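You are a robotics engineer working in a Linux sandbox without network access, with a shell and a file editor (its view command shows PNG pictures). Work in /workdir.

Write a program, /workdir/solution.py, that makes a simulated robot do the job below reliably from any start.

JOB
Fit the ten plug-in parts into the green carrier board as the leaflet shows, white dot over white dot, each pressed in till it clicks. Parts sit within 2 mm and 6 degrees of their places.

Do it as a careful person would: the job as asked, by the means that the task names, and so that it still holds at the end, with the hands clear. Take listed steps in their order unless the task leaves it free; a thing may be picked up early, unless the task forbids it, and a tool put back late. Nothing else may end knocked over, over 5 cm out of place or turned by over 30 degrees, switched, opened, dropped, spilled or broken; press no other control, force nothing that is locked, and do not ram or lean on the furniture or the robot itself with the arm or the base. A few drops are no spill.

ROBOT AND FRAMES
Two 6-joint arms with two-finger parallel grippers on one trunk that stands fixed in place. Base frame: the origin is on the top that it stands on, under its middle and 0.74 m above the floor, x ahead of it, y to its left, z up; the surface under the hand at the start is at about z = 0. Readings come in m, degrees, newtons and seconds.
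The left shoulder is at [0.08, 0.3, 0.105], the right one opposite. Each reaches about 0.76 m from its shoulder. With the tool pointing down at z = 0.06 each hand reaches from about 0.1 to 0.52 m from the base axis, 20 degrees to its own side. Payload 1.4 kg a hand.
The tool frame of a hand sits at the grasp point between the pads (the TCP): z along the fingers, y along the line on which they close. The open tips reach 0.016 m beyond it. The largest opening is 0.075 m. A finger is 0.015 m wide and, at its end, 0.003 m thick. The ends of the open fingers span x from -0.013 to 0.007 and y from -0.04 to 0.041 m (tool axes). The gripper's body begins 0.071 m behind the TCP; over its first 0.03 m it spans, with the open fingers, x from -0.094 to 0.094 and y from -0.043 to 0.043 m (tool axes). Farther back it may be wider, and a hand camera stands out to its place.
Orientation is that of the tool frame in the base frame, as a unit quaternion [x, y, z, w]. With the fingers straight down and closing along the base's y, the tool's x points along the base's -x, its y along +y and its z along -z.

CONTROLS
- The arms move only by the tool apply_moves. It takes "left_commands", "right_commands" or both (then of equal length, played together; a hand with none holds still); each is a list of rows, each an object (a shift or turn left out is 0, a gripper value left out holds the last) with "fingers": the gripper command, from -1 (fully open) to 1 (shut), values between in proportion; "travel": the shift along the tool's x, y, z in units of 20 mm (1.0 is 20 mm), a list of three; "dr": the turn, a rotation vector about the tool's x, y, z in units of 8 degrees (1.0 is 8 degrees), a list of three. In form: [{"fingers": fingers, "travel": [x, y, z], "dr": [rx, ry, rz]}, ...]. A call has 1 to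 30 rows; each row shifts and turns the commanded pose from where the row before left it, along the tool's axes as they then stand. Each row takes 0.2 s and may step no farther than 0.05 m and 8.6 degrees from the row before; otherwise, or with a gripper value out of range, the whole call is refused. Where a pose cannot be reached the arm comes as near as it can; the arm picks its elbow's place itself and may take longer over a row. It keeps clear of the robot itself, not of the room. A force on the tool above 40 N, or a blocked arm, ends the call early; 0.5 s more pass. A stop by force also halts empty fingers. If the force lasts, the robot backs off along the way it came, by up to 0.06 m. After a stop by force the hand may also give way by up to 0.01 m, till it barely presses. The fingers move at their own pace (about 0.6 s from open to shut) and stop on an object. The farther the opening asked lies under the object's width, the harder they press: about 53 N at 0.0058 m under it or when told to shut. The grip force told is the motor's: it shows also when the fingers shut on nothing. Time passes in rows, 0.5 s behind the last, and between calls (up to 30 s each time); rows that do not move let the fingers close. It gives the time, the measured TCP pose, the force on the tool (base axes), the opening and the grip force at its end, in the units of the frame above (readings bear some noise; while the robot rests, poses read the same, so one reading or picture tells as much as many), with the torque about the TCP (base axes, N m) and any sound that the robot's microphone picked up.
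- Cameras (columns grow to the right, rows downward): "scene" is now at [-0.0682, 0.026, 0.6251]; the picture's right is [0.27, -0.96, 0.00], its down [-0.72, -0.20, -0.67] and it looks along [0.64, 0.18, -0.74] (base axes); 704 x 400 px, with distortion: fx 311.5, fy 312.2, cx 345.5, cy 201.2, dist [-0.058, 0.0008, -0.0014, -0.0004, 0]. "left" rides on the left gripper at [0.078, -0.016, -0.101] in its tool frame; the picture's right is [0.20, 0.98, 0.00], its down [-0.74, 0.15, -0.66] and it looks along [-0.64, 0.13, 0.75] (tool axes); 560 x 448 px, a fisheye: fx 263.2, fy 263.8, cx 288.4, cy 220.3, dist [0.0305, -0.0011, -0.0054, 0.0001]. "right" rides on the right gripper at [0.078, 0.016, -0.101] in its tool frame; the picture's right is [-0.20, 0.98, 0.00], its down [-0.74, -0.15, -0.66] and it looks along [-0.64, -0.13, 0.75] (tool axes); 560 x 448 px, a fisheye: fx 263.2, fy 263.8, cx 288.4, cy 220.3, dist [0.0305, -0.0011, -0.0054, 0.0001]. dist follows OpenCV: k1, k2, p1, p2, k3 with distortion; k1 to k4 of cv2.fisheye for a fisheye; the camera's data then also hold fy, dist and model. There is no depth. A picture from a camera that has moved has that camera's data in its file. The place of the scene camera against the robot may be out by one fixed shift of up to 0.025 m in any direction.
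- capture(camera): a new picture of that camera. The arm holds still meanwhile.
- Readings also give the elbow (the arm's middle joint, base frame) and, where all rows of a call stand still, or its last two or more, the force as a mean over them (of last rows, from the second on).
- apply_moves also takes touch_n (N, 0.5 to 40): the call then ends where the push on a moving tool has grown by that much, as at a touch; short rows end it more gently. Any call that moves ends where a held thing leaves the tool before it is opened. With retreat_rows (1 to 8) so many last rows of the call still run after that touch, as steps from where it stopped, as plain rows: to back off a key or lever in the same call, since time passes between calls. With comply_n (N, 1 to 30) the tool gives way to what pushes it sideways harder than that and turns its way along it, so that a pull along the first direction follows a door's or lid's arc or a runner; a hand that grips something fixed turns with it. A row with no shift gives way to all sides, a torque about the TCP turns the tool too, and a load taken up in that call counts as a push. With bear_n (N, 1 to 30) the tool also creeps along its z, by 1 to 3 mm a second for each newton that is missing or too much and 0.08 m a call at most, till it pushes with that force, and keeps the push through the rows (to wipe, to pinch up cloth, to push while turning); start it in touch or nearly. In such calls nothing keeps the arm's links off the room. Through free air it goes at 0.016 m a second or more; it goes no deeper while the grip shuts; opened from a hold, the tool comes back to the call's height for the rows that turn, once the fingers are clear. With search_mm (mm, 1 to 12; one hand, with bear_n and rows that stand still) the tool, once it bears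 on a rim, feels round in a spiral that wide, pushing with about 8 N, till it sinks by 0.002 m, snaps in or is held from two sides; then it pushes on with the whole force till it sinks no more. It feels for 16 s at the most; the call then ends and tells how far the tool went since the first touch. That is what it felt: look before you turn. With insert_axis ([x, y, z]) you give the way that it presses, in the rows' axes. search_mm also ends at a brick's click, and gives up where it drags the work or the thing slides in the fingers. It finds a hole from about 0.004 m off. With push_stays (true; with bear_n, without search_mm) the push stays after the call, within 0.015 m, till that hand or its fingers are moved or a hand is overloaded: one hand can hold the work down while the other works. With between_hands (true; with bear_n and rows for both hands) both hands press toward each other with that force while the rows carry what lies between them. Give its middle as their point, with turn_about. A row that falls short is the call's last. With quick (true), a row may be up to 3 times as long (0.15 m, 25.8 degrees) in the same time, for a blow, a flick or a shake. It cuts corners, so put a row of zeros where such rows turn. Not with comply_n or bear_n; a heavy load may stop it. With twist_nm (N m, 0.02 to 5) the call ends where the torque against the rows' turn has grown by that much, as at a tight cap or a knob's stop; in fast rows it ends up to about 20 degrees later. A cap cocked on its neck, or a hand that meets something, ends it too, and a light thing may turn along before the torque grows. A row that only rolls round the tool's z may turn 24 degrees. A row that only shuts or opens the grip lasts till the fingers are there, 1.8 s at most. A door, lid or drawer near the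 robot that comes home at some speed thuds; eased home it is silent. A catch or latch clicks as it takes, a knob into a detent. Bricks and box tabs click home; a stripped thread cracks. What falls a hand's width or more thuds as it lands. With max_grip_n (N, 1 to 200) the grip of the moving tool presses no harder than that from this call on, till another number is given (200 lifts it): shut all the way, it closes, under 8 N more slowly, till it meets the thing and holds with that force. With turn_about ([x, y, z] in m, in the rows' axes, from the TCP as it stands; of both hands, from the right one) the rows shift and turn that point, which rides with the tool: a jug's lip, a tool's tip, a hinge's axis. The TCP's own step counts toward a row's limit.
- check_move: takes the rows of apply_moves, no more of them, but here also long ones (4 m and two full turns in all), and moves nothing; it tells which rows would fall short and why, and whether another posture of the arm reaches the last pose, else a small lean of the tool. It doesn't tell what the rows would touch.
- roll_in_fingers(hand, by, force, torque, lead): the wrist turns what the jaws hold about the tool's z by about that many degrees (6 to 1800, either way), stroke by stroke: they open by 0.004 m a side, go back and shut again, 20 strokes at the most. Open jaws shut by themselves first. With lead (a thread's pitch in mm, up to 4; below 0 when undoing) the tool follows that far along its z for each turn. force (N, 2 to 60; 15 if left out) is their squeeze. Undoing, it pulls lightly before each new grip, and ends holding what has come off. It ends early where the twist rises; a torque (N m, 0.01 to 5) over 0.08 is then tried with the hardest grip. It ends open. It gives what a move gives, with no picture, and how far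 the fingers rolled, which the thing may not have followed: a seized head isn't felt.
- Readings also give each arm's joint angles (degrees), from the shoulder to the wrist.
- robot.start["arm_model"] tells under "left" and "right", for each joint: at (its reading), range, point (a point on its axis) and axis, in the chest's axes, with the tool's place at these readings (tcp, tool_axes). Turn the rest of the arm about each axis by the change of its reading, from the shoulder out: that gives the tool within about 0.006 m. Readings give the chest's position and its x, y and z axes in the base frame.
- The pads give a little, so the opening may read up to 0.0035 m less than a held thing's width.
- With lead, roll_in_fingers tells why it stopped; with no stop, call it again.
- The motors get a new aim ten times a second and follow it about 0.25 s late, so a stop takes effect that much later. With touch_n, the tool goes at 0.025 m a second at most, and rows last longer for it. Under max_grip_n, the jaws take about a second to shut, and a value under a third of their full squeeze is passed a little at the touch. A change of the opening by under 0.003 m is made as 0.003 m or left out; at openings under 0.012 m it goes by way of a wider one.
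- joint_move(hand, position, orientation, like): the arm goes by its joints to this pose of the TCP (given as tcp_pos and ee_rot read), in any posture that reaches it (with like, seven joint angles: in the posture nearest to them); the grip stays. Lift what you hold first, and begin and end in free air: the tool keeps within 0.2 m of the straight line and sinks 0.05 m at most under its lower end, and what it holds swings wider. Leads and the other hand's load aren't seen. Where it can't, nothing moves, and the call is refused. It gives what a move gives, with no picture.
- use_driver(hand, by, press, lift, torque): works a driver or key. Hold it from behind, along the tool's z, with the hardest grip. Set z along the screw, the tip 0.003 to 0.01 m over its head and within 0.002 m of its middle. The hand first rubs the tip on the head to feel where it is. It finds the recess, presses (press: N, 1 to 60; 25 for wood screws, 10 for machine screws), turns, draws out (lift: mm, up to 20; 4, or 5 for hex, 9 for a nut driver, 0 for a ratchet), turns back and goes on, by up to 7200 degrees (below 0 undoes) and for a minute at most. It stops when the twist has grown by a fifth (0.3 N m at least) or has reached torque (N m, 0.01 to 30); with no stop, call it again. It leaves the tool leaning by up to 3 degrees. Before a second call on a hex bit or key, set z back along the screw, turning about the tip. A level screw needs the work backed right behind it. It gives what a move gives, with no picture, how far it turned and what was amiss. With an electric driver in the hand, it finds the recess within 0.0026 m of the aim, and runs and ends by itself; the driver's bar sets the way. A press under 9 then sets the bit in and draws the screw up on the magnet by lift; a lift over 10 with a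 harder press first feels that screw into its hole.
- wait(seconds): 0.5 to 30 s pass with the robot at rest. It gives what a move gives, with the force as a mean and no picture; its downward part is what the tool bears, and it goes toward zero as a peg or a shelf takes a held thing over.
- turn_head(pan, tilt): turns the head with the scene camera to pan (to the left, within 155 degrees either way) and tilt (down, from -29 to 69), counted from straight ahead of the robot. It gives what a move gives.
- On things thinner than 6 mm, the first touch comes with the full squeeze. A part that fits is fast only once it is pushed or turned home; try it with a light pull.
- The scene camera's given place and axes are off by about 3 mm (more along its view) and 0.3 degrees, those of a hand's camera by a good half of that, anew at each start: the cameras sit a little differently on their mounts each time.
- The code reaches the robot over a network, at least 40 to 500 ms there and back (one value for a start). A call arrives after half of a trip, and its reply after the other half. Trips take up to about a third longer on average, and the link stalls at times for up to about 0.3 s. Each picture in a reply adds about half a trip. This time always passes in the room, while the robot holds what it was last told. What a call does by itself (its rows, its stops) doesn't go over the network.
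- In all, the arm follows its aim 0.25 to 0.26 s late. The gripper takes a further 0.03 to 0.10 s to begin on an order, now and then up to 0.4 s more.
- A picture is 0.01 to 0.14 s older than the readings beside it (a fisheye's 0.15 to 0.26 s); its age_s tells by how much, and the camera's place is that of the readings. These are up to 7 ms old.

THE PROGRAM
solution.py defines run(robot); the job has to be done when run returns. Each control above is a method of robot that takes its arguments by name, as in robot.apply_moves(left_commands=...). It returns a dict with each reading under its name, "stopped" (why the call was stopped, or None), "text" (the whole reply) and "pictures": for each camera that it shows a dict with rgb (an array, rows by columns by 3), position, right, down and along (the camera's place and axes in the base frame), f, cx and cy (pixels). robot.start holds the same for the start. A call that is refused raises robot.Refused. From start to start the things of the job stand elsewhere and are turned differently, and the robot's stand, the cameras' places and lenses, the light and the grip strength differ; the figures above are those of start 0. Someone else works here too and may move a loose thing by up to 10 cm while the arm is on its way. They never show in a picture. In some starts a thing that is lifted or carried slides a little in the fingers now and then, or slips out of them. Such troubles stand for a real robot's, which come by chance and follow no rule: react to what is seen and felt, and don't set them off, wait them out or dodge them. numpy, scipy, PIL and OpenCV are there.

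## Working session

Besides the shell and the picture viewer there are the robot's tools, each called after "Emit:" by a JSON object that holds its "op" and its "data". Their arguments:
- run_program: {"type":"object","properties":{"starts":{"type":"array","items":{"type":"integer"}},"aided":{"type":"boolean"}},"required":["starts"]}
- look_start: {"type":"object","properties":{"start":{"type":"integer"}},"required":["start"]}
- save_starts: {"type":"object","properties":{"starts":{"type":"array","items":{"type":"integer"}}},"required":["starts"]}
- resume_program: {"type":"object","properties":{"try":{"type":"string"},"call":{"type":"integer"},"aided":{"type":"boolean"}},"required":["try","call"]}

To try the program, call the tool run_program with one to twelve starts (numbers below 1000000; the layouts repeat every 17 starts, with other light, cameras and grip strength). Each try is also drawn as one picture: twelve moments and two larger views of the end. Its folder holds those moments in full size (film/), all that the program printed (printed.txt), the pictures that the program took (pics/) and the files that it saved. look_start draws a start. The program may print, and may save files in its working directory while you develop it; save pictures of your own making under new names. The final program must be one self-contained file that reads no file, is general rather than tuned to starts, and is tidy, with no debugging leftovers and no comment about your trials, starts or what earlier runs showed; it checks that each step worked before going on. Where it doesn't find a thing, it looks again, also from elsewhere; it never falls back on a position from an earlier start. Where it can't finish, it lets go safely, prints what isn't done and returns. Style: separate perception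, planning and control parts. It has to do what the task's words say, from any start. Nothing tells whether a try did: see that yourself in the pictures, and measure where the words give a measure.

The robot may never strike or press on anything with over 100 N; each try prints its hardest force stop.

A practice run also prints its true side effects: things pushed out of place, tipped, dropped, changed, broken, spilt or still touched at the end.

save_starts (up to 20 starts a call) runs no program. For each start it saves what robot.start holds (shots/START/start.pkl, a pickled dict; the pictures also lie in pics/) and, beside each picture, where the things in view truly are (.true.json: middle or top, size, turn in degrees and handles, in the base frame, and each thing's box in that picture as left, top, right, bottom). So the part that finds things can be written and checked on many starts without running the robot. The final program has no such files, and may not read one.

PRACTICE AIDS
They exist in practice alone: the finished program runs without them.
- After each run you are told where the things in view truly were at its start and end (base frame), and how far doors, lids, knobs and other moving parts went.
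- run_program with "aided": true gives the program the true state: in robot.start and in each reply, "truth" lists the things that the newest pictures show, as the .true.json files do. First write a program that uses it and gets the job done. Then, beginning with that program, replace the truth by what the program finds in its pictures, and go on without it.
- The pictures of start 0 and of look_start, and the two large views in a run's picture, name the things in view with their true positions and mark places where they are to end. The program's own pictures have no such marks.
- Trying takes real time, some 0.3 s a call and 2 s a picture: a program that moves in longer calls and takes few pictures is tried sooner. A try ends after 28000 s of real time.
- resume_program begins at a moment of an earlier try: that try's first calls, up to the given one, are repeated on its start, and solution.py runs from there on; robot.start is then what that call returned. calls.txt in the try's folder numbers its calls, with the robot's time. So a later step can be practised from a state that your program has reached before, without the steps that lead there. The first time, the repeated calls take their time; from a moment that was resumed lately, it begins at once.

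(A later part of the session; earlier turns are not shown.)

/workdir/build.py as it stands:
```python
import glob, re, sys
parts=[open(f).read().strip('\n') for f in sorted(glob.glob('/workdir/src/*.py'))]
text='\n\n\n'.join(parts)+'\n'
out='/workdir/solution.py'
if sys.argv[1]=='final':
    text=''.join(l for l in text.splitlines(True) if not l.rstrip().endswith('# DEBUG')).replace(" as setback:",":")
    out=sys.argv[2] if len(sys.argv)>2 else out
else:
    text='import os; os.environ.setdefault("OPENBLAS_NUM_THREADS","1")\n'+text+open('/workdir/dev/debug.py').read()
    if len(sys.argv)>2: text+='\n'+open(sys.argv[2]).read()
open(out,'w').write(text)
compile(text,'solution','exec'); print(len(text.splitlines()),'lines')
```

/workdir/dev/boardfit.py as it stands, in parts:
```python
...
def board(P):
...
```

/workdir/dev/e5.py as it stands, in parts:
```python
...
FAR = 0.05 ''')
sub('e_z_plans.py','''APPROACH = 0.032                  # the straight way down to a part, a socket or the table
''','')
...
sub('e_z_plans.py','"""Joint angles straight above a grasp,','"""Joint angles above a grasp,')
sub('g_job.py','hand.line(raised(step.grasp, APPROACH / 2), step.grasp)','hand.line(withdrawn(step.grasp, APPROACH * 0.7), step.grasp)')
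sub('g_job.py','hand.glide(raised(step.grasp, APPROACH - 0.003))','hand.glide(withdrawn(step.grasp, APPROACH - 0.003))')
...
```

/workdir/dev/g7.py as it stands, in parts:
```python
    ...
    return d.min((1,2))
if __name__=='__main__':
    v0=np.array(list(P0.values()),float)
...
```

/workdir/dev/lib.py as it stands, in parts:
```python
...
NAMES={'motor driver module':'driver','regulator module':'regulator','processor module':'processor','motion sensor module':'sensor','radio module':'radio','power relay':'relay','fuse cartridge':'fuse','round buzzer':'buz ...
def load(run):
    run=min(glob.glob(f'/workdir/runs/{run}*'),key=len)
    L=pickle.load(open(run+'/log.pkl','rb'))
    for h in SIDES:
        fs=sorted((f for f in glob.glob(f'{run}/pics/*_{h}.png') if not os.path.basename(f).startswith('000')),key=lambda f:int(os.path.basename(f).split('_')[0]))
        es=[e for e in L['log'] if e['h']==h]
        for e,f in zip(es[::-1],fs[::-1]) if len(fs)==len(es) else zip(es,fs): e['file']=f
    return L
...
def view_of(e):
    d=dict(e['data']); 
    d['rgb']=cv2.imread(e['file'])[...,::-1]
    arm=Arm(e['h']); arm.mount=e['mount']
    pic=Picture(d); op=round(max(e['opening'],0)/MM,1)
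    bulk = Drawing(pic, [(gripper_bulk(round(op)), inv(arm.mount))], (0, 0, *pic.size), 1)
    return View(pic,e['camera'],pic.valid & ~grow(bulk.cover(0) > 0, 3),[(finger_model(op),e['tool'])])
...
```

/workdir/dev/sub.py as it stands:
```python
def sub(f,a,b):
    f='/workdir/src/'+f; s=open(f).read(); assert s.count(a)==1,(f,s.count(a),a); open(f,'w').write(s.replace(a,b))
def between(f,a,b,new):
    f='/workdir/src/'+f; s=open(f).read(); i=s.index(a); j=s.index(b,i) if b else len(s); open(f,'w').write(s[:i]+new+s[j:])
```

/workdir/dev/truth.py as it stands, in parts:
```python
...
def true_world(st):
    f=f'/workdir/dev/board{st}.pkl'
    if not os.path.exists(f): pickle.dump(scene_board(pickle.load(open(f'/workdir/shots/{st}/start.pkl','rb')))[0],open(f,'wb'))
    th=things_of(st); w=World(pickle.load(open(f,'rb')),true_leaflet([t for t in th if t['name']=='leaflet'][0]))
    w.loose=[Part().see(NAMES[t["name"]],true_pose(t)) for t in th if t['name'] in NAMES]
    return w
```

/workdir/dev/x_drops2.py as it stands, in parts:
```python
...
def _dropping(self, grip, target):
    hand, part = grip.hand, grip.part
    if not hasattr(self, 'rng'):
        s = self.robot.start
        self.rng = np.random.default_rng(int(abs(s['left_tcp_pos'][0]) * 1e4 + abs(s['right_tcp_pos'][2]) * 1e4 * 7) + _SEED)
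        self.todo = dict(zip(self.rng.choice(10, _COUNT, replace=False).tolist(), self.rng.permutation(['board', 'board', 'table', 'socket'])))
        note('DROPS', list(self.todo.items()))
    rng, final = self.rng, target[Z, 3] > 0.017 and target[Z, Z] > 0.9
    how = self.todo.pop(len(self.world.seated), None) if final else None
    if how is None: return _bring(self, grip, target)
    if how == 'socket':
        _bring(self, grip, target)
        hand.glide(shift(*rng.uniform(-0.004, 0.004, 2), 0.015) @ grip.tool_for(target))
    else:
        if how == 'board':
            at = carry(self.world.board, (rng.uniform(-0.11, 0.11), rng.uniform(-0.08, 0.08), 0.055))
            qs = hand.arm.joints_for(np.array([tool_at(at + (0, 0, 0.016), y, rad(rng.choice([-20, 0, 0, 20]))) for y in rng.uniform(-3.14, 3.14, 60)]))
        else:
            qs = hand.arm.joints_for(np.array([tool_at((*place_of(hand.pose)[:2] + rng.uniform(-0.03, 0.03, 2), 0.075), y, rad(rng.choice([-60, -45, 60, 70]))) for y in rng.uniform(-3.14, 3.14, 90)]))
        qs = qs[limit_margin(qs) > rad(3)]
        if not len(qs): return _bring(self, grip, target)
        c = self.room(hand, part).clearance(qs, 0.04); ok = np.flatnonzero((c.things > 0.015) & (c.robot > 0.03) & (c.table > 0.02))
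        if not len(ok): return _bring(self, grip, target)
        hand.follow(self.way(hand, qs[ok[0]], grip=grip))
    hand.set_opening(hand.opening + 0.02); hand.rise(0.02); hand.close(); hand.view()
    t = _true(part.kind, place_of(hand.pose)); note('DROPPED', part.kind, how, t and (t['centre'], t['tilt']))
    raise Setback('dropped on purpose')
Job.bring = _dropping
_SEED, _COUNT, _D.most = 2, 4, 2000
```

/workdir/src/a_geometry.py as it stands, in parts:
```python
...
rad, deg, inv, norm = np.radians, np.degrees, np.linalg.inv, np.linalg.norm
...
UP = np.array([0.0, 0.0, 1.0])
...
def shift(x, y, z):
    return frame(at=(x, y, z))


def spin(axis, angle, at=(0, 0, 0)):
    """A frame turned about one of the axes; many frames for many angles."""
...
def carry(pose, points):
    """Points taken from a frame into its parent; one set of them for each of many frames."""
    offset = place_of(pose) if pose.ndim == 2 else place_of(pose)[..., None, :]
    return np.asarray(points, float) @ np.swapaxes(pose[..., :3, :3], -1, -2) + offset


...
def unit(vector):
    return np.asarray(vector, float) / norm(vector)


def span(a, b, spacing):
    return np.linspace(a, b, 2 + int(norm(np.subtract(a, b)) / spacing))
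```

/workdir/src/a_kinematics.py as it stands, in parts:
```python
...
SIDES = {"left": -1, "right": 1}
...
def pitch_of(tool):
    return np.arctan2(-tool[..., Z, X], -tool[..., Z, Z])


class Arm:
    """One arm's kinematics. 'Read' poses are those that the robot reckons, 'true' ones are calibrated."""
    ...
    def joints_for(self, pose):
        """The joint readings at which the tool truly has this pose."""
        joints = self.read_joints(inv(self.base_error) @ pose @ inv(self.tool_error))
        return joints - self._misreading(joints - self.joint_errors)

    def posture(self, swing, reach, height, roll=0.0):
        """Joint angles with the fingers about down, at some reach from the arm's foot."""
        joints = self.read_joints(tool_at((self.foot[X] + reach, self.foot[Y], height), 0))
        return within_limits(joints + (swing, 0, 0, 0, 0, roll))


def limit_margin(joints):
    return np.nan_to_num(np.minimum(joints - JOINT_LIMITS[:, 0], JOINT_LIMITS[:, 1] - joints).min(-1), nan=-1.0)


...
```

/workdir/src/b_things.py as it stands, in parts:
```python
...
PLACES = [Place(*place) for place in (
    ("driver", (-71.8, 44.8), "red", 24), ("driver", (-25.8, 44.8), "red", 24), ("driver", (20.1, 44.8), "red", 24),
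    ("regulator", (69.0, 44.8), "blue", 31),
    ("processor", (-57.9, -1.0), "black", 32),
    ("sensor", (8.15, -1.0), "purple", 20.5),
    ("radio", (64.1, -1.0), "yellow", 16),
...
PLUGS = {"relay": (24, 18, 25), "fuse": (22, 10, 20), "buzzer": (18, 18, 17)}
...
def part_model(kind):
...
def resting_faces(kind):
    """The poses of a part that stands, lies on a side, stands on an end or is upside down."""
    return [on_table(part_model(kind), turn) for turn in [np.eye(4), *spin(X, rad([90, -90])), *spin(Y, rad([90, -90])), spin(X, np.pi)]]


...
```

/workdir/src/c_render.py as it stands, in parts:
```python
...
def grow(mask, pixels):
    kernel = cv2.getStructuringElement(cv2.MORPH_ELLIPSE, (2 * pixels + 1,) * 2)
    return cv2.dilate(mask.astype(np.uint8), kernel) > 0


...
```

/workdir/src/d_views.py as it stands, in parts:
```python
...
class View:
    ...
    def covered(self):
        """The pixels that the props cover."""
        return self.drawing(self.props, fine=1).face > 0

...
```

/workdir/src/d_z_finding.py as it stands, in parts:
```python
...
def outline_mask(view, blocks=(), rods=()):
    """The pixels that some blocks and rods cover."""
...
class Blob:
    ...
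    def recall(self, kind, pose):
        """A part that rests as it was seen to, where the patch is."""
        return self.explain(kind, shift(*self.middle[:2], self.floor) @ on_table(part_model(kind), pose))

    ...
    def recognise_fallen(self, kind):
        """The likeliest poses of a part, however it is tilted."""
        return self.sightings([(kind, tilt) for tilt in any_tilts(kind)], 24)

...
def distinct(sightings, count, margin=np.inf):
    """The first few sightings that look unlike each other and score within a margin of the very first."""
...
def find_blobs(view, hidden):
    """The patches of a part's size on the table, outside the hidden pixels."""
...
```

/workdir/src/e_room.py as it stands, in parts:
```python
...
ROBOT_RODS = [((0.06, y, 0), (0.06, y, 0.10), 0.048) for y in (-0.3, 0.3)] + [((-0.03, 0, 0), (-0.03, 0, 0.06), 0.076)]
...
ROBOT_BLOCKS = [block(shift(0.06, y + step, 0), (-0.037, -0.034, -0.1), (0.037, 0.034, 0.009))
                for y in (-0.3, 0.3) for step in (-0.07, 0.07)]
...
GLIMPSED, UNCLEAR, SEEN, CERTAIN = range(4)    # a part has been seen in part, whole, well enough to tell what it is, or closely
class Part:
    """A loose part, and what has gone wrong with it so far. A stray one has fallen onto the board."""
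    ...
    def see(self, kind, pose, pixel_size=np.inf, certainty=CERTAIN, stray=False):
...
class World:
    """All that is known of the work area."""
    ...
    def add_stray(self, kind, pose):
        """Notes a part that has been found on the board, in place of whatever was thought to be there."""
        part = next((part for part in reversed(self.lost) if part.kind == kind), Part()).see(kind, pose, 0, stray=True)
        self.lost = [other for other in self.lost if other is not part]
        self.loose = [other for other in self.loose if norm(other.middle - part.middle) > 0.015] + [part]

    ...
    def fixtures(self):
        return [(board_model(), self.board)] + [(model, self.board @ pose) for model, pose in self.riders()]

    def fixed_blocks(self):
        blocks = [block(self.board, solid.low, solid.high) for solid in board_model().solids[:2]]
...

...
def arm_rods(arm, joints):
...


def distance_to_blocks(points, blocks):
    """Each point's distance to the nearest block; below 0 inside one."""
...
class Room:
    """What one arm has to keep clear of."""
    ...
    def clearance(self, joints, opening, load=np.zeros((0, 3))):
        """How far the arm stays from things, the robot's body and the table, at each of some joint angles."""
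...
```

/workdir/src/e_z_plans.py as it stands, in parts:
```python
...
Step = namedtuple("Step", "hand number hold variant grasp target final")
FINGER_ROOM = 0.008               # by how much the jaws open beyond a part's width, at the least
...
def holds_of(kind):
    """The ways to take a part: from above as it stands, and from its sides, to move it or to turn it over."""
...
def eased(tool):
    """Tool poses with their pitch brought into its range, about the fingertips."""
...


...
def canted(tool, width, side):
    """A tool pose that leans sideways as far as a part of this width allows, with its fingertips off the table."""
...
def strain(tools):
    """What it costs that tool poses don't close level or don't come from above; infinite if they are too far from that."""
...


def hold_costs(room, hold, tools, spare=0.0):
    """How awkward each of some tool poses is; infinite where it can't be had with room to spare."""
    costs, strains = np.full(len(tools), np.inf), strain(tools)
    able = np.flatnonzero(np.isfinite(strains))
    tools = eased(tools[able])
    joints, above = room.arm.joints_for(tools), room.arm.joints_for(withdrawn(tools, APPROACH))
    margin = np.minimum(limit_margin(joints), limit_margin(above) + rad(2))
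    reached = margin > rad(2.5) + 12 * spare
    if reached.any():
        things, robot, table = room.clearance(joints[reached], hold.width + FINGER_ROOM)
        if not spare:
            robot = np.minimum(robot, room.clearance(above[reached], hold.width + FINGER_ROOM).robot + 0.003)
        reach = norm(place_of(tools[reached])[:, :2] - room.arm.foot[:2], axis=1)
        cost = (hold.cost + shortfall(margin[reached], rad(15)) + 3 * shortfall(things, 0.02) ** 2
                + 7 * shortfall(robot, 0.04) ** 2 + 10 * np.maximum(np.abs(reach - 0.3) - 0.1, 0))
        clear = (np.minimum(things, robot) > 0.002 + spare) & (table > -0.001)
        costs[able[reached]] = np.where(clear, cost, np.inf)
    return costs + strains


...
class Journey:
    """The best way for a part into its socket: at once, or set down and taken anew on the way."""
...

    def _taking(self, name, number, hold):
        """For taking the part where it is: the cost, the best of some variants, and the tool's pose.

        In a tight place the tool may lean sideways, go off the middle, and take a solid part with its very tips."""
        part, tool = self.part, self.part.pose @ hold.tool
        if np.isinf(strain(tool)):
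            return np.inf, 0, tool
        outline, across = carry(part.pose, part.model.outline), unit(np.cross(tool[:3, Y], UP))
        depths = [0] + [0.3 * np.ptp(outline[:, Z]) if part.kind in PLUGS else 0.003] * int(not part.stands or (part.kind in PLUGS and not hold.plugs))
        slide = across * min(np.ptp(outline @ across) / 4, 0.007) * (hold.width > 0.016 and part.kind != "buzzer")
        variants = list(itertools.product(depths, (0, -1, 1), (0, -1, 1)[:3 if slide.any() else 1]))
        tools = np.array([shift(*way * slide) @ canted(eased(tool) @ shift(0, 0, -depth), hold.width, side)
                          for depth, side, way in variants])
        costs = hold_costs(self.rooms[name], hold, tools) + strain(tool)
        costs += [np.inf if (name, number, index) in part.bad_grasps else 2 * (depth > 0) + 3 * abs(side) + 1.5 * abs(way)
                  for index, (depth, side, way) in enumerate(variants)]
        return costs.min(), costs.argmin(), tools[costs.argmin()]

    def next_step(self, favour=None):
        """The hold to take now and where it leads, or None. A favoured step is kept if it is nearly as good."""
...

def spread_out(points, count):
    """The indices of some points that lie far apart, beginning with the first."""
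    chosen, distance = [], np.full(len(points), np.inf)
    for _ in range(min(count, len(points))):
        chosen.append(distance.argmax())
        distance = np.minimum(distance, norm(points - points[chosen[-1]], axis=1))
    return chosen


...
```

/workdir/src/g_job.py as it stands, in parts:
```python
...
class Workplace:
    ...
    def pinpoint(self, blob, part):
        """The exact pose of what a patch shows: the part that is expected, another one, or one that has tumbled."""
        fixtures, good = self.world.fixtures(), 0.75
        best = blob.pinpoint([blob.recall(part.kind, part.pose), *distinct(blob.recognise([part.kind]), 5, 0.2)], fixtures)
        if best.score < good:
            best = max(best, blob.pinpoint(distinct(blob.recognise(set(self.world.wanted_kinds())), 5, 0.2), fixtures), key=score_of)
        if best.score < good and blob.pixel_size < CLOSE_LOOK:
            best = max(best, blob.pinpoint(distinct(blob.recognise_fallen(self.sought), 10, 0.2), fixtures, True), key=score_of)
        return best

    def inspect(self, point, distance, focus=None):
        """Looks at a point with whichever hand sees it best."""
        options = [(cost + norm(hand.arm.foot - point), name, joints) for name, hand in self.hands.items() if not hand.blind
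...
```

```bash
cd /workdir/dev; cat > flip.py <<'E'
from lib import *
out=[]
for run in sorted(sum([glob.glob(f'/workdir/runs/{r}*') for r in sys.argv[1:]],[])):
    run=run.split('/')[-1]; L=load(run)
    for e in L['log']:
        if e.get('tag')=='look' and e['kind'] in PLUGS and 'file' in e:
            kind,pose=e['kind'],e['pose']; m=part_model(kind); mid=carry(pose,m.middle)
            t=[t for t in e['truth'] if NAMES.get(t['name'])==kind]
            if not t or norm(np.subtract(t[0]['centre'],mid))>0.015: continue
            v=view_of(e); w=World(e['wboard'],shift(2,0,0)); w.seated=e['seated']
            hidden=grow(outline_mask(v,w.fixed_blocks()+ROBOT_BLOCKS,ROBOT_RODS)|v.covered(),2)
            bs=find_blobs(v,hidden)
            if not bs: continue
            b=min(bs,key=lambda b:norm(b.middle-mid))
            flipped=pose@spin(X if abs(pose[2,2])>0.7 else Y,np.pi,m.middle)@shift(*-m.middle)
            if abs(pose[2,2])<0.7:
                flipped=spin(Z,np.pi,mid)@shift(*-mid)@pose
            s=[b.pinpoint([b.recall(kind,p)],w.fixtures()).score for p in (pose,flipped)]
            print(run,e['n'],kind,'tilt',round(deg(np.arccos(np.clip(pose[2,2],-1,1)))),t[0]['tilt'],f'{s[0]:.3f} {s[1]:.3f} {s[0]-s[1]:.3f}',flush=True)
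E
(timeout 500 python flip.py 038 041 > ../tmp/f0.txt 2>&1 &); timeout 500 python flip.py 039 042 > ../tmp/f1.txt 2>&1; cat ../tmp/f0.txt ../tmp/f1.txt | awk '{k=$3" est"(int(($5+30)/90)*90)" true"(int(($6+30)/90)*90); v[k]=v[k]" "sprintf("%d",$9*100)} END{for(k in v) print k":"v[k]}' | sort
```

```text
buzzer est0 true0: 3 2 2 2 2 2 2 2 2 3 2 2 1 2 2 1 2 2 2 2 1 2 1 2 3 2 2 2 2 2 2 2 2 2 2 2 2 2 2 3 2 3 2
fuse est0 true0: 16 15 17 15 15 18 16 15 13 15 17 16 16 19 16 18 15 16 12 15 14 10 18 12 14 16 17 13 17 16 18
fuse est0 true180: -8 -9 -6 -9 -6 -2 -2 -8 -9 -9 -9 -7 -9 -9 -9 -9 -8
fuse est90 true90: 7 12 7 11 16 7 5 1 7 12 6 5 6 7 10 12 11 9 12 11 10 6 8 4 11 12 6 12 6 13 4 4 7 11 5 15 7 4 7 7 7 12 10 5 12 7 12 5 6 14
relay est0 true0: 44 46 13 42 24 35 37 30 39 53 23 48 31 38 51 48 42 19 31 44 34 47 24 51 26 49 28 50 49 31 36 49 42 43 20 46 40
relay est90 true90: 50 50 56 39 45 61 46 47 46 47 34 49 37 50 43 38 42 46 30 49 34 36 47 47 47 45 44 48 51 44 48 35 35 48 43 45 46 23 34 45 48 51 36 45 43
```

```bash
cd /workdir/dev; grep -l "buzzer.*tilt [0-9]*/\(90\|1[0-9][0-9]\)" ../runs/*/log.txt; grep -h "seen exactly buzzer.*/\(90\|1[0-9][0-9]\)$" ../runs/*/log.txt | sed -E "s/ +/ /g" | cut -c1-250 | head
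```

```text
../runs/028_start15/log.txt
../runs/028_start6/log.txt
../runs/042_start220/log.txt
```

```bash
cd /workdir/dev; cat truth.py | head -30; cat > stray_cover.py <<'E'
from truth import *
arms={h:Arm(h) for h in SIDES}
park={h:a.posture(rad(-80),0.22,0.15) for h,a in arms.items()}
def cases(seed,count):
    rng=np.random.default_rng(seed); n=0
    while n<count:
        st=int(rng.integers(17)); k=int(rng.integers(10)); w=true_world(st); order=[0,1,2,3,4,5,6,9,7,8]
        w.seated=set(order[:k]); place=order[k]; kind=PLACES[place].kind
        for p in order[:k+1]:
            c=[q for q in w.loose if q.kind==PLACES[p].kind]
            if c: w.loose.remove(c[0])
        m=part_model(kind); blocks=w.blocks()[len(w.loose):]
        blocks=[b for b in blocks if b.half[2]<0.1]
        for _ in range(300):
            face=resting_faces(kind)[rng.choice(6,p=[.3,.2,.2,.07,.07,.16])]
            pose=w.board@spin(Z,rng.uniform(0,6.28),(rng.uniform(-.095,.095),rng.uniform(-.065,.065),0.0003))@face
            g=np.array(list(itertools.product(*[span(a,b,0.004) for a,b in zip(m.low,m.high)])))
            if kind=='buzzer': g=g[norm(g[:,:2],axis=1)<0.0092]
            if distance_to_blocks(carry(pose,g),blocks).min()>-0.0005: break
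        else: continue
        w.add_stray(kind,pose); n+=1
        yield st,place,w,w.loose[-1]
if __name__=='__main__':
  res=Counter(); t0=time.time()
  for i,(st,place,w,part) in enumerate(cases(int(sys.argv[1]),int(sys.argv[2]))):
    rooms={h:Room(a,w.blocks(part),arm_rods(arms[o],park[o])) for (h,a),o in zip(arms.items(),list(arms)[::-1])}
    s=Journey(w,part,place,rooms).next_step()
    res[part.kind,s is not None]+=1
    if s is None: print('NONE',i,st,part.kind,(carry(inv(w.board),part.middle)*1000).round(),'up',part.pose[2,:3].round(),flush=True)
  print(sorted(res.items()),round(time.time()-t0))
E
(timeout 560 python stray_cover.py 0 150 > ../tmp/c0.txt 2>&1 &); timeout 560 python stray_cover.py 1 150 > ../tmp/c1.txt 2>&1; sleep 10; cat ../tmp/c0.txt ../tmp/c1.txt | cut -c1-300
```

```text
from lib import *
def things_of(st):
    out=[]
    for c in ('scene','left','right'):
        for t in json.load(open(f'/workdir/shots/{st}/pics/000_{c}.true.json'))['things']:
            if not any(t['centre']==o['centre'] for o in out): out.append(t)
    return out
def true_pose(t):
    k=NAMES[t['name']]; face=resting_faces(k)[1 if t['tilt']>45 else 0]
    return spin(Z,rad(t['yaw']),(*t['centre'][:2],0))@face
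def true_leaflet(t):
    return spin(Z,rad(t['yaw']+90),(*t['centre'][:2],0))@shift(-0.0965,0,0)@spin(Y,rad(27))
def scene_board(s):
    pic=Picture(s['pictures']['scene']); v=View(pic,pic.given,pic.valid)
    rel=pic.rgb/v.light; g=v.ground(BOARD_HEIGHT); m=(rel[...,1]>1.6*rel[...,0])&(rel[...,1]>1.2*rel[...,2])&in_work_area(g)&(g[...,0]<0.42)
    c=np.median(g[m],0); guess=spin(Z,-np.pi/2,c)
    best=max((v.fit(board_model(),shift(x,y,0)@guess,belief(guess,guess,[30,30,10],[0.5,0.5,5]),(4,3,2,1,0.6)) for x in (-.015,0,.015) for y in (-.015,0,.015)),key=agreement_of)
    return spin(Z,heading(best.pose),(*best.pose[:2,3],BOARD_HEIGHT)),best.agreement
def true_world(st):
    f=f'/workdir/dev/board{st}.pkl'
    if not os.path.exists(f): pickle.dump(scene_board(pickle.load(open(f'/workdir/shots/{st}/start.pkl','rb')))[0],open(f,'wb'))
    th=things_of(st); w=World(pickle.load(open(f,'rb')),true_leaflet([t for t in th if t['name']=='leaflet'][0]))
    w.loose=[Part().see(NAMES[t["name"]],true_pose(t)) for t in th if t['name'] in NAMES]
    return w
[(('buzzer', True), 16), (('driver', True), 42), (('fuse', True), 9), (('processor', True), 11), (('radio', True), 17), (('regulator', True), 12), (('relay', True), 18), (('sensor', True), 25)] 273
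NONE 105 7 buzzer [62. 22.  9.] up [0. 1. 0.]
[(('buzzer', False), 1), (('buzzer', True), 13), (('driver', True), 47), (('fuse', True), 14), (('processor', True), 17), (('radio', True), 11), (('regulator', True), 12), (('relay', True), 14), (('sensor', True), 21)] 276
```

```bash
cd /workdir/dev; cat > t2.py <<'E'
from stray_cover import *
L=load('042_start220'); e=[e for e in L['log'] if e['h']=='plan'][0]
w=World(e['board'],e['leaflet']); w.seated=e['seated']
for k,p,c,me,bad in e['loose']:
    w.loose.append(Part().see(k,p,0,c,stray=me))
    if me: part=w.loose[-1]
cs=[(w,part,9)]
for i,(st,place,w,part) in enumerate(cases(1,106)): pass
cs.append((w,part,place))
for w,part,place in cs:
    print(part.middle,part.pose[:3,2])
    for h,o in (('left','right'),('right','left')):
        room=Room(arms[h],w.blocks(part),arm_rods(arms[o],park[o])); out=[]
        for n,hold in enumerate(holds_of('buzzer')):
            tool=part.pose@hold.tool
            if np.isinf(strain(tool)): continue
            for depth,side,yaw in itertools.product((0,0.3*0.018),(0,-1,1),(0,-20,20)):
                t=spin(Z,rad(yaw),part.middle)@shift(*-part.middle)@canted(eased(tool)@shift(0,0,-depth),hold.width,side)
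                q=arms[h].joints_for(t)
                if limit_margin(q)<rad(2.5): continue
                c=room.clearance(q[None],hold.width+FINGER_ROOM)
                out.append((round(c.things[0]*1000,1),n,hold.width,round(deg(pitch_of(t))),depth>0,side,yaw))
        print(h,[o for o in sorted(out)[::-1] if o[-1]==0][:3],'\n   ',sorted(out)[::-1][:3])
E
python t2.py 2>&1 | sed 's/np.float64//g'
```

```text
[0.334 0.023 0.028] [ 0.468 -0.882 -0.055]
left [((0.1), 126, 0.017, -19, True, 1, 0), ((0.1), 125, 0.017, 0, True, 1, 0), ((-0.1), 128, 0.017, 18, True, -1, 0)] 
    [((3.5), 125, 0.017, 0, True, 1, -20), ((3.3), 127, 0.017, 19, True, -1, -20), ((2.7), 127, 0.017, 18, False, 1, -20)]
right [((0.1), 125, 0.017, 0, True, 1, 0), ((-0.5), 127, 0.017, 18, True, 1, 0), ((-0.9), 127, 0.017, 19, True, -1, 0)] 
    [((3.3), 127, 0.017, 19, True, -1, -20), ((2.7), 127, 0.017, 18, False, 1, -20), ((2.5), 125, 0.017, 0, True, -1, -20)]
[ 0.321 -0.069  0.027] [ 0.751 -0.661  0.   ]
left [((-0.2), 40, 0.018000000000000002, 18, True, 1, 0), ((-0.4), 36, 0.018000000000000002, 0, True, 1, 0), ((-1.5), 129, 0.017, -18, True, 1, 0)] 
    [((1.8), 36, 0.018000000000000002, 0, True, 1, 20), ((1.3), 40, 0.018000000000000002, 18, True, 1, 20), ((1.1), 36, 0.018000000000000002, 0, False, 1, 20)]
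right [((0.7), 37, 0.018000000000000002, 0, True, -1, 0), ((-0.2), 40, 0.018000000000000002, 18, True, 1, 0), ((-0.4), 39, 0.018000000000000002, 18, True, 1, 0)] 
    [((2.3), 38, 0.018000000000000002, -18, True, -1, 20), ((1.8), 37, 0.018000000000000002, 0, True, -1, 20), ((1.8), 36, 0.018000000000000002, 0, True, 1, 20)]
```

```bash
cd /workdir/dev; python - <<'E'
from sub import *
between('e_z_plans.py','    def _taking(self, name, number, hold):','def spread_out','''    def _taking(self, name, number, hold, cramped):
        """For taking the part where it is: the cost, the best of some variants, and the tool's pose.

        In a tight place the tool may lean sideways, go off the middle, and take a solid part with its very tips.
        In a cramped one it may also come askew, and graze what stands beside the part."""
        part, tool = self.part, self.part.pose @ hold.tool
        if np.isinf(strain(tool)):
            return np.inf, 0, tool
        outline, across = carry(part.pose, part.model.outline), unit(np.cross(tool[:3, Y], UP))
        depths = [0]
        if not part.stands or (part.kind in PLUGS and not hold.plugs):
            depths.append(0.3 * np.ptp(outline[:, Z]) if part.kind in PLUGS else 0.003)
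        slide = across * min(np.ptp(outline @ across) / 4, 0.007)
        ways = (0, -1, 1) if hold.width > 0.016 and part.kind != "buzzer" else (0,)
        variants = list(itertools.product(rad([0, -20, 20] if cramped else [0]), depths, (0, -1, 1), ways))
        tools = np.array([spin(Z, skew, part.middle) @ shift(*way * slide - part.middle)
                          @ canted(eased(tool) @ shift(0, 0, -depth), hold.width, side) for skew, depth, side, way in variants])
        costs = hold_costs(self.rooms[name], hold, tools, -0.003 * cramped) + strain(tool)
        costs += [np.inf if (name, number, index) in part.bad_grasps else abs(skew) + 2 * (depth > 0) + 3 * abs(side) + 1.5 * abs(way)
                  for index, (skew, depth, side, way) in enumerate(variants)]
        return costs.min(), costs.argmin(), tools[costs.argmin()]

    def next_step(self, favour=None, cramped=False):
        """The hold to take now and where it leads, or None. A favoured step is kept if it is nearly as good."""
        taking, variants, grasps = zip(*(self._taking(*option, cramped) for option in self.options))
        taking = taking + self.distrust - [0.3 * (favour is not None and favour[:2] == option[:2]) for option in self.options]
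        direct = np.where(np.equal(variants, 0) & self.part.stands, self.plugging.min(1), np.inf)
        if (taking + direct).min() < self.REGRASP_COST + 1:
            detour, rests = np.full(len(direct), np.inf), None
        else:
            detour, rests = self._detours
        total = taking + np.minimum(direct, detour)
        best = total.argmin()
        self.cost = total[best]  # DEBUG
        if not np.isfinite(total[best]):
            return self.next_step(favour, True) if self.part.certainty == CERTAIN and not cramped else None
        final = direct[best] <= detour[best]
        target = self.seats[self.plugging[best].argmin()] if final else rests[best]
        return Step(*self.options[best], variants[best], grasps[best], target, final)


''')
sub('e_z_plans.py','''        if not spare:
''','''        if spare <= 0:
''')
sub('e_z_plans.py','''        clear = (np.minimum(things, robot) > 0.002 + spare) & (table > -0.001)''','''        clear = (things > 0.002 + spare) & (robot > 0.002 + max(spare, 0)) & (table > -0.001)''')
sub('e_z_plans.py','''margin > rad(2.5) + 12 * spare''','''margin > rad(2.5) + 12 * max(spare, 0)''')
sub('g_job.py','''            best = max(best, blob.pinpoint(distinct(blob.recognise_fallen(self.sought), 10, 0.2), fixtures, True), key=score_of)
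''','''            best = max(best, blob.pinpoint(distinct(blob.recognise_fallen(self.sought), 10, 0.2), fixtures, True), key=score_of)
        if best.kind in PLUGS and abs(best.pose[Z, Z]) > 0.97 and (best.kind == "fuse" or best.kind in self.world.fallen_kinds):
            both_ways_up = [blob.recall(best.kind, best.pose @ turn) for turn in spin(X, rad([0, 180]))]    # they look much alike
            best = blob.pinpoint(both_ways_up, fixtures)
''')
E
cat > t2.py <<'E'
from stray_cover import *
L=load('042_start220'); e=[e for e in L['log'] if e['h']=='plan'][0]
w=World(e['board'],e['leaflet']); w.seated=e['seated']
for k,p,c,me,bad in e['loose']:
    w.loose.append(Part().see(k,p,0,c,stray=me))
    if me: part=w.loose[-1]
cs=[(w,part,9)]
for i,(st,place,w,part) in enumerate(cases(1,106)): pass
cs.append((w,part,place))
for w,part,place in cs:
    rooms={h:Room(a,w.blocks(part),arm_rods(arms[o],park[o])) for (h,a),o in zip(arms.items(),list(arms)[::-1])}
    t=time.time(); j=Journey(w,part,place,rooms); s=j.next_step()
    print(s.hand,s.number,s.variant,j.cost,rooms[s.hand].clearance(arms[s.hand].joints_for(s.grasp)[None],s.hold.width+FINGER_ROOM),time.time()-t)
E
python t2.py
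```

```text
right 127 6 14.138189705664296 Clearance(things=array([0.001]), robot=array([0.05]), table=array([0.021])) 3.158522844314575
right 36 12 13.583409455551836 Clearance(things=array([0.]), robot=array([0.05]), table=array([0.023])) 3.0989465713500977
```

```bash
cd /workdir; python - <<'E'
s=open('dev/x_drops2.py').read()
s=s.replace("""self.todo = dict(zip(self.rng.choice(10, _COUNT, replace=False).tolist(), self.rng.permutation(['board', 'board', 'table', 'socket'])))""",
"""self.todo = {7: ['board', 'table', 'board'], 8: [['board'], ['table']][self.rng.integers(2)], 9: ['table', 'board']}""")
s=s.replace("how = self.todo.pop(len(self.world.seated), None) if final else None","left = self.todo.get(len(self.world.seated)); how = left.pop() if final and left else None")
s=s.replace("rng.choice([-20, 0, 0, 20])","rng.choice([-35, 0, 45, 60])")
s=s.replace("2, 4, 2000","3, 4, 2200")
open('dev/x_plugs.py','w').write(s)
E
python build.py dev dev/x_plugs.py
```

```text
2599 lines
```

Emit:
{"op": "run_program", "data": {"starts": [221,222,224,227,229,230,231,236], "aided": true}}

```text
start 221: the program ran to its end; ended at 1579 s after 871 calls; force stops 0; side effects: none; picture: runs/043_start221/film.png
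truly, at the start (base frame, m): motor driver module middle [0.454, 0.183, 0.011], turned 81.0 degrees; motor driver module middle [0.312, 0.427, 0.011], turned -140.0 degrees; motor driver module middle [0.205, -0.064, 0.011], turned 59.0 degrees; regulator module middle [0.136, 0.222, 0.01], turned 90.0 degrees; processor module middle [0.298, 0.009, 0.007], turned 168.0 degrees; motion sensor module middle [0.09, 0.462, 0.009], turned 8.0 degrees; radio module middle [0.188, 0.226, 0.01], turned -91.0 degrees; power relay middle [0.156, 0.295, 0.009], turned 177.0 degrees; fuse cartridge middle [0.359, 0.343, 0.005], turned 67.0 degrees; round buzzer middle [0.46, 0.044, 0.009], turned -158.0 degrees; leaflet middle [0.599, 0.219, 0.133], turned -93.0 degrees
truly, at the end (base frame, m): motor driver module middle [0.361, 0.262, 0.028], turned -90.0 degrees; motor driver module middle [0.361, 0.216, 0.028], turned -90.0 degrees; motor driver module middle [0.361, 0.17, 0.028], turned -90.0 degrees; regulator module middle [0.361, 0.121, 0.028], turned -90.0 degrees; processor module middle [0.315, 0.248, 0.025], turned -90.0 degrees; motion sensor module middle [0.315, 0.182, 0.027], turned -90.0 degrees; radio module middle [0.315, 0.126, 0.028], turned -90.0 degrees; power relay middle [0.271, 0.248, 0.03], turned -90.0 degrees; fuse cartridge middle [0.271, 0.19, 0.028], turned 90.0 degrees; round buzzer middle [0.271, 0.132, 0.026], turned -58.0 degrees
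All ten parts are fitted.
{'SETBACK': 6, ' miss ': 2, 'DROPPED': 6}
real 1074 waiting 508 cpu 236 MB 400 calls 871 sim 1578.7

start 222: the program ran to its end; ended at 1973 s after 1031 calls; force stops 0; side effects: none; picture: runs/043_start222/film.png
truly, at the start (base frame, m): motor driver module middle [0.328, 0.174, 0.011], turned 88.0 degrees; motor driver module middle [0.148, 0.246, 0.011], turned -128.0 degrees; motor driver module middle [0.281, -0.234, 0.011], turned -136.0 degrees; regulator module middle [0.08, -0.028, 0.01], turned -45.0 degrees; processor module middle [0.342, -0.29, 0.007], turned 20.0 degrees; motion sensor module middle [0.375, -0.139, 0.009], turned -56.0 degrees; radio module middle [0.413, -0.021, 0.01], turned 116.0 degrees; power relay middle [0.364, -0.206, 0.009], turned 20.0 degrees; fuse cartridge middle [0.397, 0.037, 0.005], turned 106.0 degrees; round buzzer middle [0.203, -0.193, 0.009], turned -145.0 degrees; leaflet middle [0.551, 0.002, 0.133], turned -88.0 degrees
truly, at the end (base frame, m): motor driver module middle [0.311, 0.062, 0.028], turned -90.0 degrees; motor driver module middle [0.311, -0.03, 0.028], turned -90.0 degrees; motor driver module middle [0.311, 0.016, 0.028], turned -90.0 degrees; regulator module middle [0.311, -0.079, 0.028], turned -90.0 degrees; processor module middle [0.265, 0.048, 0.025], turned -90.0 degrees; motion sensor module middle [0.265, -0.018, 0.027], turned -90.0 degrees; radio module middle [0.265, -0.074, 0.028], turned -90.0 degrees; power relay middle [0.221, 0.048, 0.03], turned 90.0 degrees; fuse cartridge middle [0.221, -0.01, 0.028], turned 90.0 degrees; round buzzer middle [0.221, -0.068, 0.026], turned -9.0 degrees
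All ten parts are fitted.
{'SETBACK': 9, ' miss ': 5, '40 N': 6, 'DROPPED': 6}
real 1216 waiting 599 cpu 256 MB 313 calls 1031 sim 1973.0

start 224: the program ran to its end; ended at 2265 s after 1124 calls; force stops 0; side effects: none; picture: runs/043_start224/film.png
truly, at the start (base frame, m): motor driver module middle [0.421, 0.38, 0.011], turned -156.0 degrees; motor driver module middle [0.119, 0.133, 0.011], turned 112.0 degrees; motor driver module middle [0.416, -0.091, 0.011], turned 100.0 degrees; regulator module middle [0.299, 0.334, 0.01], turned -69.0 degrees; processor module middle [0.121, -0.133, 0.007], turned 94.0 degrees; motion sensor module middle [0.159, 0.214, 0.009], turned 79.0 degrees; radio module middle [0.35, 0.266, 0.01], turned 77.0 degrees; power relay middle [0.168, 0.054, 0.009], turned 115.0 degrees; round buzzer middle [0.204, -0.061, 0.009], turned 90.0 degrees; leaflet middle [0.612, 0.07, 0.133], turned -90.0 degrees
truly, at the end (base frame, m): motor driver module middle [0.361, 0.162, 0.028], turned -90.0 degrees; motor driver module middle [0.361, 0.07, 0.028], turned -90.0 degrees; motor driver module middle [0.361, 0.116, 0.028], turned -90.0 degrees; regulator module middle [0.361, 0.021, 0.028], turned -90.0 degrees; processor module middle [0.315, 0.148, 0.025], turned -90.0 degrees; motion sensor module middle [0.315, 0.082, 0.027], turned -90.0 degrees; radio module middle [0.315, 0.026, 0.028], turned -90.0 degrees; power relay middle [0.271, 0.148, 0.03], turned 90.0 degrees; fuse cartridge middle [0.271, 0.09, 0.028], turned -90.0 degrees; round buzzer middle [0.271, 0.032, 0.026], turned 58.0 degrees
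All ten parts are fitted.
{'SETBACK': 12, ' miss ': 1, 'DROPPED': 6}
real 1493 waiting 664 cpu 423 MB 398 calls 1124 sim 2264.8

start 227: the program ran to its end; ended at 2227 s after 1137 calls; force stops 0; side effects: none; picture: runs/043_start227/film.png
truly, at the start (base frame, m): motor driver module middle [0.129, -0.169, 0.011], turned -113.0 degrees; motor driver module middle [0.385, 0.164, 0.011], turned -126.0 degrees; motor driver module middle [0.198, -0.15, 0.011], turned -30.0 degrees; regulator module middle [0.125, 0.209, 0.01], turned 67.0 degrees; processor module middle [0.171, -0.015, 0.007], turned -165.0 degrees; motion sensor module middle [0.264, 0.21, 0.009], turned 171.0 degrees; radio module middle [0.477, -0.104, 0.01], turned 108.0 degrees; power relay middle [0.236, -0.28, 0.009], turned 17.0 degrees; fuse cartridge middle [0.143, 0.124, 0.005], turned 72.0 degrees; round buzzer middle [0.221, -0.22, 0.009], turned 50.0 degrees; leaflet middle [0.617, -0.009, 0.133], turned -90.0 degrees
truly, at the end (base frame, m): motor driver module middle [0.361, -0.03, 0.028], turned -90.0 degrees; motor driver module middle [0.361, 0.062, 0.028], turned -90.0 degrees; motor driver module middle [0.361, 0.016, 0.028], turned -90.0 degrees; regulator module middle [0.361, -0.079, 0.028], turned -90.0 degrees; processor module middle [0.315, 0.048, 0.025], turned -90.0 degrees; motion sensor module middle [0.315, -0.018, 0.027], turned -90.0 degrees; radio module middle [0.315, -0.074, 0.028], turned -90.0 degrees; power relay middle [0.271, 0.048, 0.03], turned 90.0 degrees; fuse cartridge middle [0.271, -0.01, 0.028], turned -90.0 degrees; round buzzer middle [0.271, -0.068, 0.026], turned -109.0 degrees
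All ten parts are fitted.
{'SETBACK': 8, 'left the tool': 3, ' miss ': 1, 'DROPPED': 6}
real 1392 waiting 664 cpu 349 MB 399 calls 1137 sim 2226.7

start 229: the program ran to its end; ended at 3185 s after 1494 calls; force stops 0; side effects: none; picture: runs/043_start229/film.png
truly, at the start (base frame, m): motor driver module middle [0.299, 0.547, 0.011], turned 99.0 degrees; motor driver module middle [0.421, 0.313, 0.011], turned 31.0 degrees; motor driver module middle [0.307, 0.093, 0.011], turned -92.0 degrees; regulator module middle [0.119, 0.448, 0.01], turned 84.0 degrees; processor module middle [0.349, 0.019, 0.007], turned -58.0 degrees; motion sensor module middle [0.326, 0.599, 0.009], turned 85.0 degrees; radio module middle [0.188, 0.219, 0.01], turned 110.0 degrees; power relay middle [0.122, 0.078, 0.009], turned 67.0 degrees; fuse cartridge middle [0.454, 0.248, 0.005], turned -33.0 degrees; round buzzer middle [0.364, 0.115, 0.009], turned 113.0 degrees; leaflet middle [0.61, 0.315, 0.133], turned -92.0 degrees
truly, at the end (base frame, m): motor driver module middle [0.361, 0.27, 0.028], turned -90.0 degrees; motor driver module middle [0.361, 0.316, 0.028], turned -89.0 degrees; motor driver module middle [0.361, 0.362, 0.028], turned -89.0 degrees; regulator module middle [0.361, 0.221, 0.028], turned -90.0 degrees; processor module middle [0.315, 0.348, 0.025], turned -90.0 degrees; motion sensor module middle [0.315, 0.282, 0.027], turned -90.0 degrees; radio module middle [0.315, 0.226, 0.028], turned -90.0 degrees; power relay middle [0.271, 0.348, 0.03], turned 90.0 degrees; fuse cartridge middle [0.271, 0.29, 0.028], turned -90.0 degrees; round buzzer middle [0.271, 0.232, 0.026], turned -125.0 degrees
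All ten parts are fitted.
{'SETBACK': 15, ' miss ': 3, '40 N': 2, 'DROPPED': 6}
real 1908 waiting 878 cpu 651 MB 408 calls 1494 sim 3184.6

start 230: the program ran to its end; ended at 1879 s after 916 calls; force stops 0; side effects: none; picture: runs/043_start230/film.png
truly, at the start (base frame, m): motor driver module middle [0.221, -0.091, 0.011], turned -28.0 degrees; motor driver module middle [0.359, 0.269, 0.011], turned 36.0 degrees; motor driver module middle [0.387, -0.085, 0.011], turned 87.0 degrees; regulator module middle [0.446, 0.12, 0.01], turned 133.0 degrees; processor module middle [0.172, 0.069, 0.007], turned -127.0 degrees; motion sensor module middle [0.438, 0.254, 0.009], turned -14.0 degrees; radio module middle [0.198, -0.161, 0.01], turned 27.0 degrees; power relay middle [0.283, -0.137, 0.009], turned -93.0 degrees; fuse cartridge middle [0.451, 0.196, 0.005], turned 95.0 degrees; round buzzer middle [0.389, -0.151, 0.009], turned 37.0 degrees; leaflet middle [0.611, 0.09, 0.133], turned -90.0 degrees
truly, at the end (base frame, m): motor driver module middle [0.361, 0.07, 0.028], turned -90.0 degrees; motor driver module middle [0.361, 0.162, 0.028], turned -90.0 degrees; motor driver module middle [0.361, 0.116, 0.028], turned -90.0 degrees; regulator module middle [0.361, 0.021, 0.028], turned -90.0 degrees; processor module middle [0.315, 0.148, 0.025], turned -90.0 degrees; motion sensor module middle [0.315, 0.082, 0.027], turned -90.0 degrees; radio module middle [0.315, 0.026, 0.028], turned -90.0 degrees; power relay middle [0.271, 0.148, 0.03], turned -91.0 degrees; fuse cartridge middle [0.271, 0.09, 0.028], turned 90.0 degrees; round buzzer middle [0.271, 0.032, 0.026], turned -68.0 degrees
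All ten parts are fitted.
{'SETBACK': 8, 'left the tool': 3, ' miss ': 5, 'DROPPED': 5}
real 1121 waiting 569 cpu 220 MB 399 calls 916 sim 1878.4

start 231: the program ran to its end; ended at 2015 s after 986 calls; force stops 0; side effects: none; picture: runs/043_start231/film.png
truly, at the start (base frame, m): motor driver module middle [0.181, 0.077, 0.011], turned -55.0 degrees; motor driver module middle [0.303, 0.172, 0.011], turned -66.0 degrees; motor driver module middle [0.45, -0.176, 0.011], turned 142.0 degrees; regulator module middle [0.37, 0.18, 0.01], turned -175.0 degrees; processor module middle [0.299, -0.372, 0.007], turned -59.0 degrees; motion sensor module middle [0.438, -0.031, 0.009], turned -177.0 degrees; radio module middle [0.297, -0.206, 0.01], turned -143.0 degrees; power relay middle [0.379, -0.225, 0.009], turned -36.0 degrees; fuse cartridge middle [0.076, 0.141, 0.005], turned 16.0 degrees; round buzzer middle [0.096, -0.025, 0.009], turned -5.0 degrees; leaflet middle [0.608, 0.029, 0.133], turned -91.0 degrees
truly, at the end (base frame, m): motor driver module middle [0.361, 0.016, 0.028], turned -90.0 degrees; motor driver module middle [0.361, 0.062, 0.028], turned -90.0 degrees; motor driver module middle [0.361, -0.03, 0.028], turned -89.0 degrees; regulator module middle [0.361, -0.079, 0.028], turned -90.0 degrees; processor module middle [0.315, 0.048, 0.025], turned -90.0 degrees; motion sensor module middle [0.315, -0.018, 0.027], turned -90.0 degrees; radio module middle [0.315, -0.074, 0.028], turned -90.0 degrees; power relay middle [0.271, 0.048, 0.03], turned -90.0 degrees; fuse cartridge middle [0.271, -0.01, 0.028], turned 90.0 degrees; round buzzer middle [0.271, -0.068, 0.026], turned 84.0 degrees
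All ten parts are fitted.
{'SETBACK': 8, 'left the tool': 3, ' miss ': 2, '40 N': 7, 'DROPPED': 5}
real 1165 waiting 597 cpu 240 MB 315 calls 986 sim 2015.2

start 236: the program ran to its end; ended at 2268 s after 1103 calls; force stops 0; side effects: none; picture: runs/043_start236/film.png
truly, at the start (base frame, m): motor driver module middle [0.373, 0.151, 0.011], turned -126.0 degrees; motor driver module middle [0.178, 0.192, 0.011], turned 121.0 degrees; motor driver module middle [0.418, -0.226, 0.011], turned 111.0 degrees; regulator module middle [0.34, 0.315, 0.01], turned -137.0 degrees; processor module middle [0.222, -0.142, 0.007], turned 84.0 degrees; motion sensor module middle [0.475, 0.013, 0.009], turned -29.0 degrees; radio module middle [0.174, 0.014, 0.01], turned -78.0 degrees; power relay middle [0.443, -0.114, 0.009], turned -23.0 degrees; fuse cartridge middle [0.462, 0.232, 0.005], turned -24.0 degrees; round buzzer middle [0.194, -0.053, 0.009], turned 62.0 degrees; leaflet middle [0.611, -0.01, 0.133], turned -90.0 degrees
truly, at the end (base frame, m): motor driver module middle [0.361, 0.062, 0.028], turned -89.0 degrees; motor driver module middle [0.361, -0.03, 0.028], turned -90.0 degrees; motor driver module middle [0.361, 0.016, 0.028], turned -90.0 degrees; regulator module middle [0.361, -0.079, 0.028], turned -90.0 degrees; processor module middle [0.315, 0.048, 0.025], turned -90.0 degrees; motion sensor module middle [0.315, -0.018, 0.027], turned -90.0 degrees; radio module middle [0.315, -0.074, 0.028], turned -90.0 degrees; power relay middle [0.271, 0.048, 0.03], turned -90.0 degrees; fuse cartridge middle [0.271, -0.01, 0.028], turned -90.0 degrees; round buzzer middle [0.271, -0.068, 0.026], turned -20.0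 degrees
All ten parts are fitted.
{'SETBACK': 8, ' miss ': 3, '40 N': 5, 'DROPPED': 6}
real 1337 waiting 668 cpu 298 MB 399 calls 1103 sim 2267.7
```

```bash
cd /workdir; ls; ls runs | tail -20; wc -l src/*; cat dev/sum.sh; cat dev/brief.sh
```

```text
build.py
dev
old
pics
runs
shots
solution.py
src
start0
tmp
040_start187
040_start197
041_start188
041_start198
042_start206
042_start209
042_start211
042_start215
042_start216
042_start217
042_start218
042_start220
043_start221
043_start222
043_start224
043_start227
043_start229
043_start230
043_start231
043_start236
    14 src/0_head.py
    80 src/a_geometry.py
    86 src/a_kinematics.py
    91 src/b_solids.py
   207 src/b_things.py
   260 src/c_render.py
   241 src/d_views.py
   272 src/d_z_finding.py
   181 src/e_room.py
   285 src/e_z_plans.py
   242 src/f_control.py
   486 src/g_job.py
  2445 total
#!/bin/bash
# notable events of a run
for d in /workdir/runs/$1*; do echo "== $(basename $d): $(tail -3 $d/printed.txt | tr '\n' ' ' | cut -c1-150)"; grep -h "SETBACK\|trouble\|no plan\|bad hold\|Traceback\|Error\|CUT\|REFUSED\|pop\|thud\|stopped\|wide\|in hand: none\|out of reach" $d/log.txt | sed -E "s/ +/ /g; s/ F \[[^]]*\]//" | cut -c1-${W:-150} | head -${N:-12}; done
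#!/bin/bash
# compact view of a run's log
grep -v "sync': 1\|   mount\|calibrate [0-9]" /workdir/runs/$1*/log.txt | sed -E "s/ +/ /g; s/ F \[[^]]*\]//; s/call (left|right) [0-9]+ //; s/\[\('[a-z]{3}'.*\)\] //" | cut -c1-${W:-170}
```

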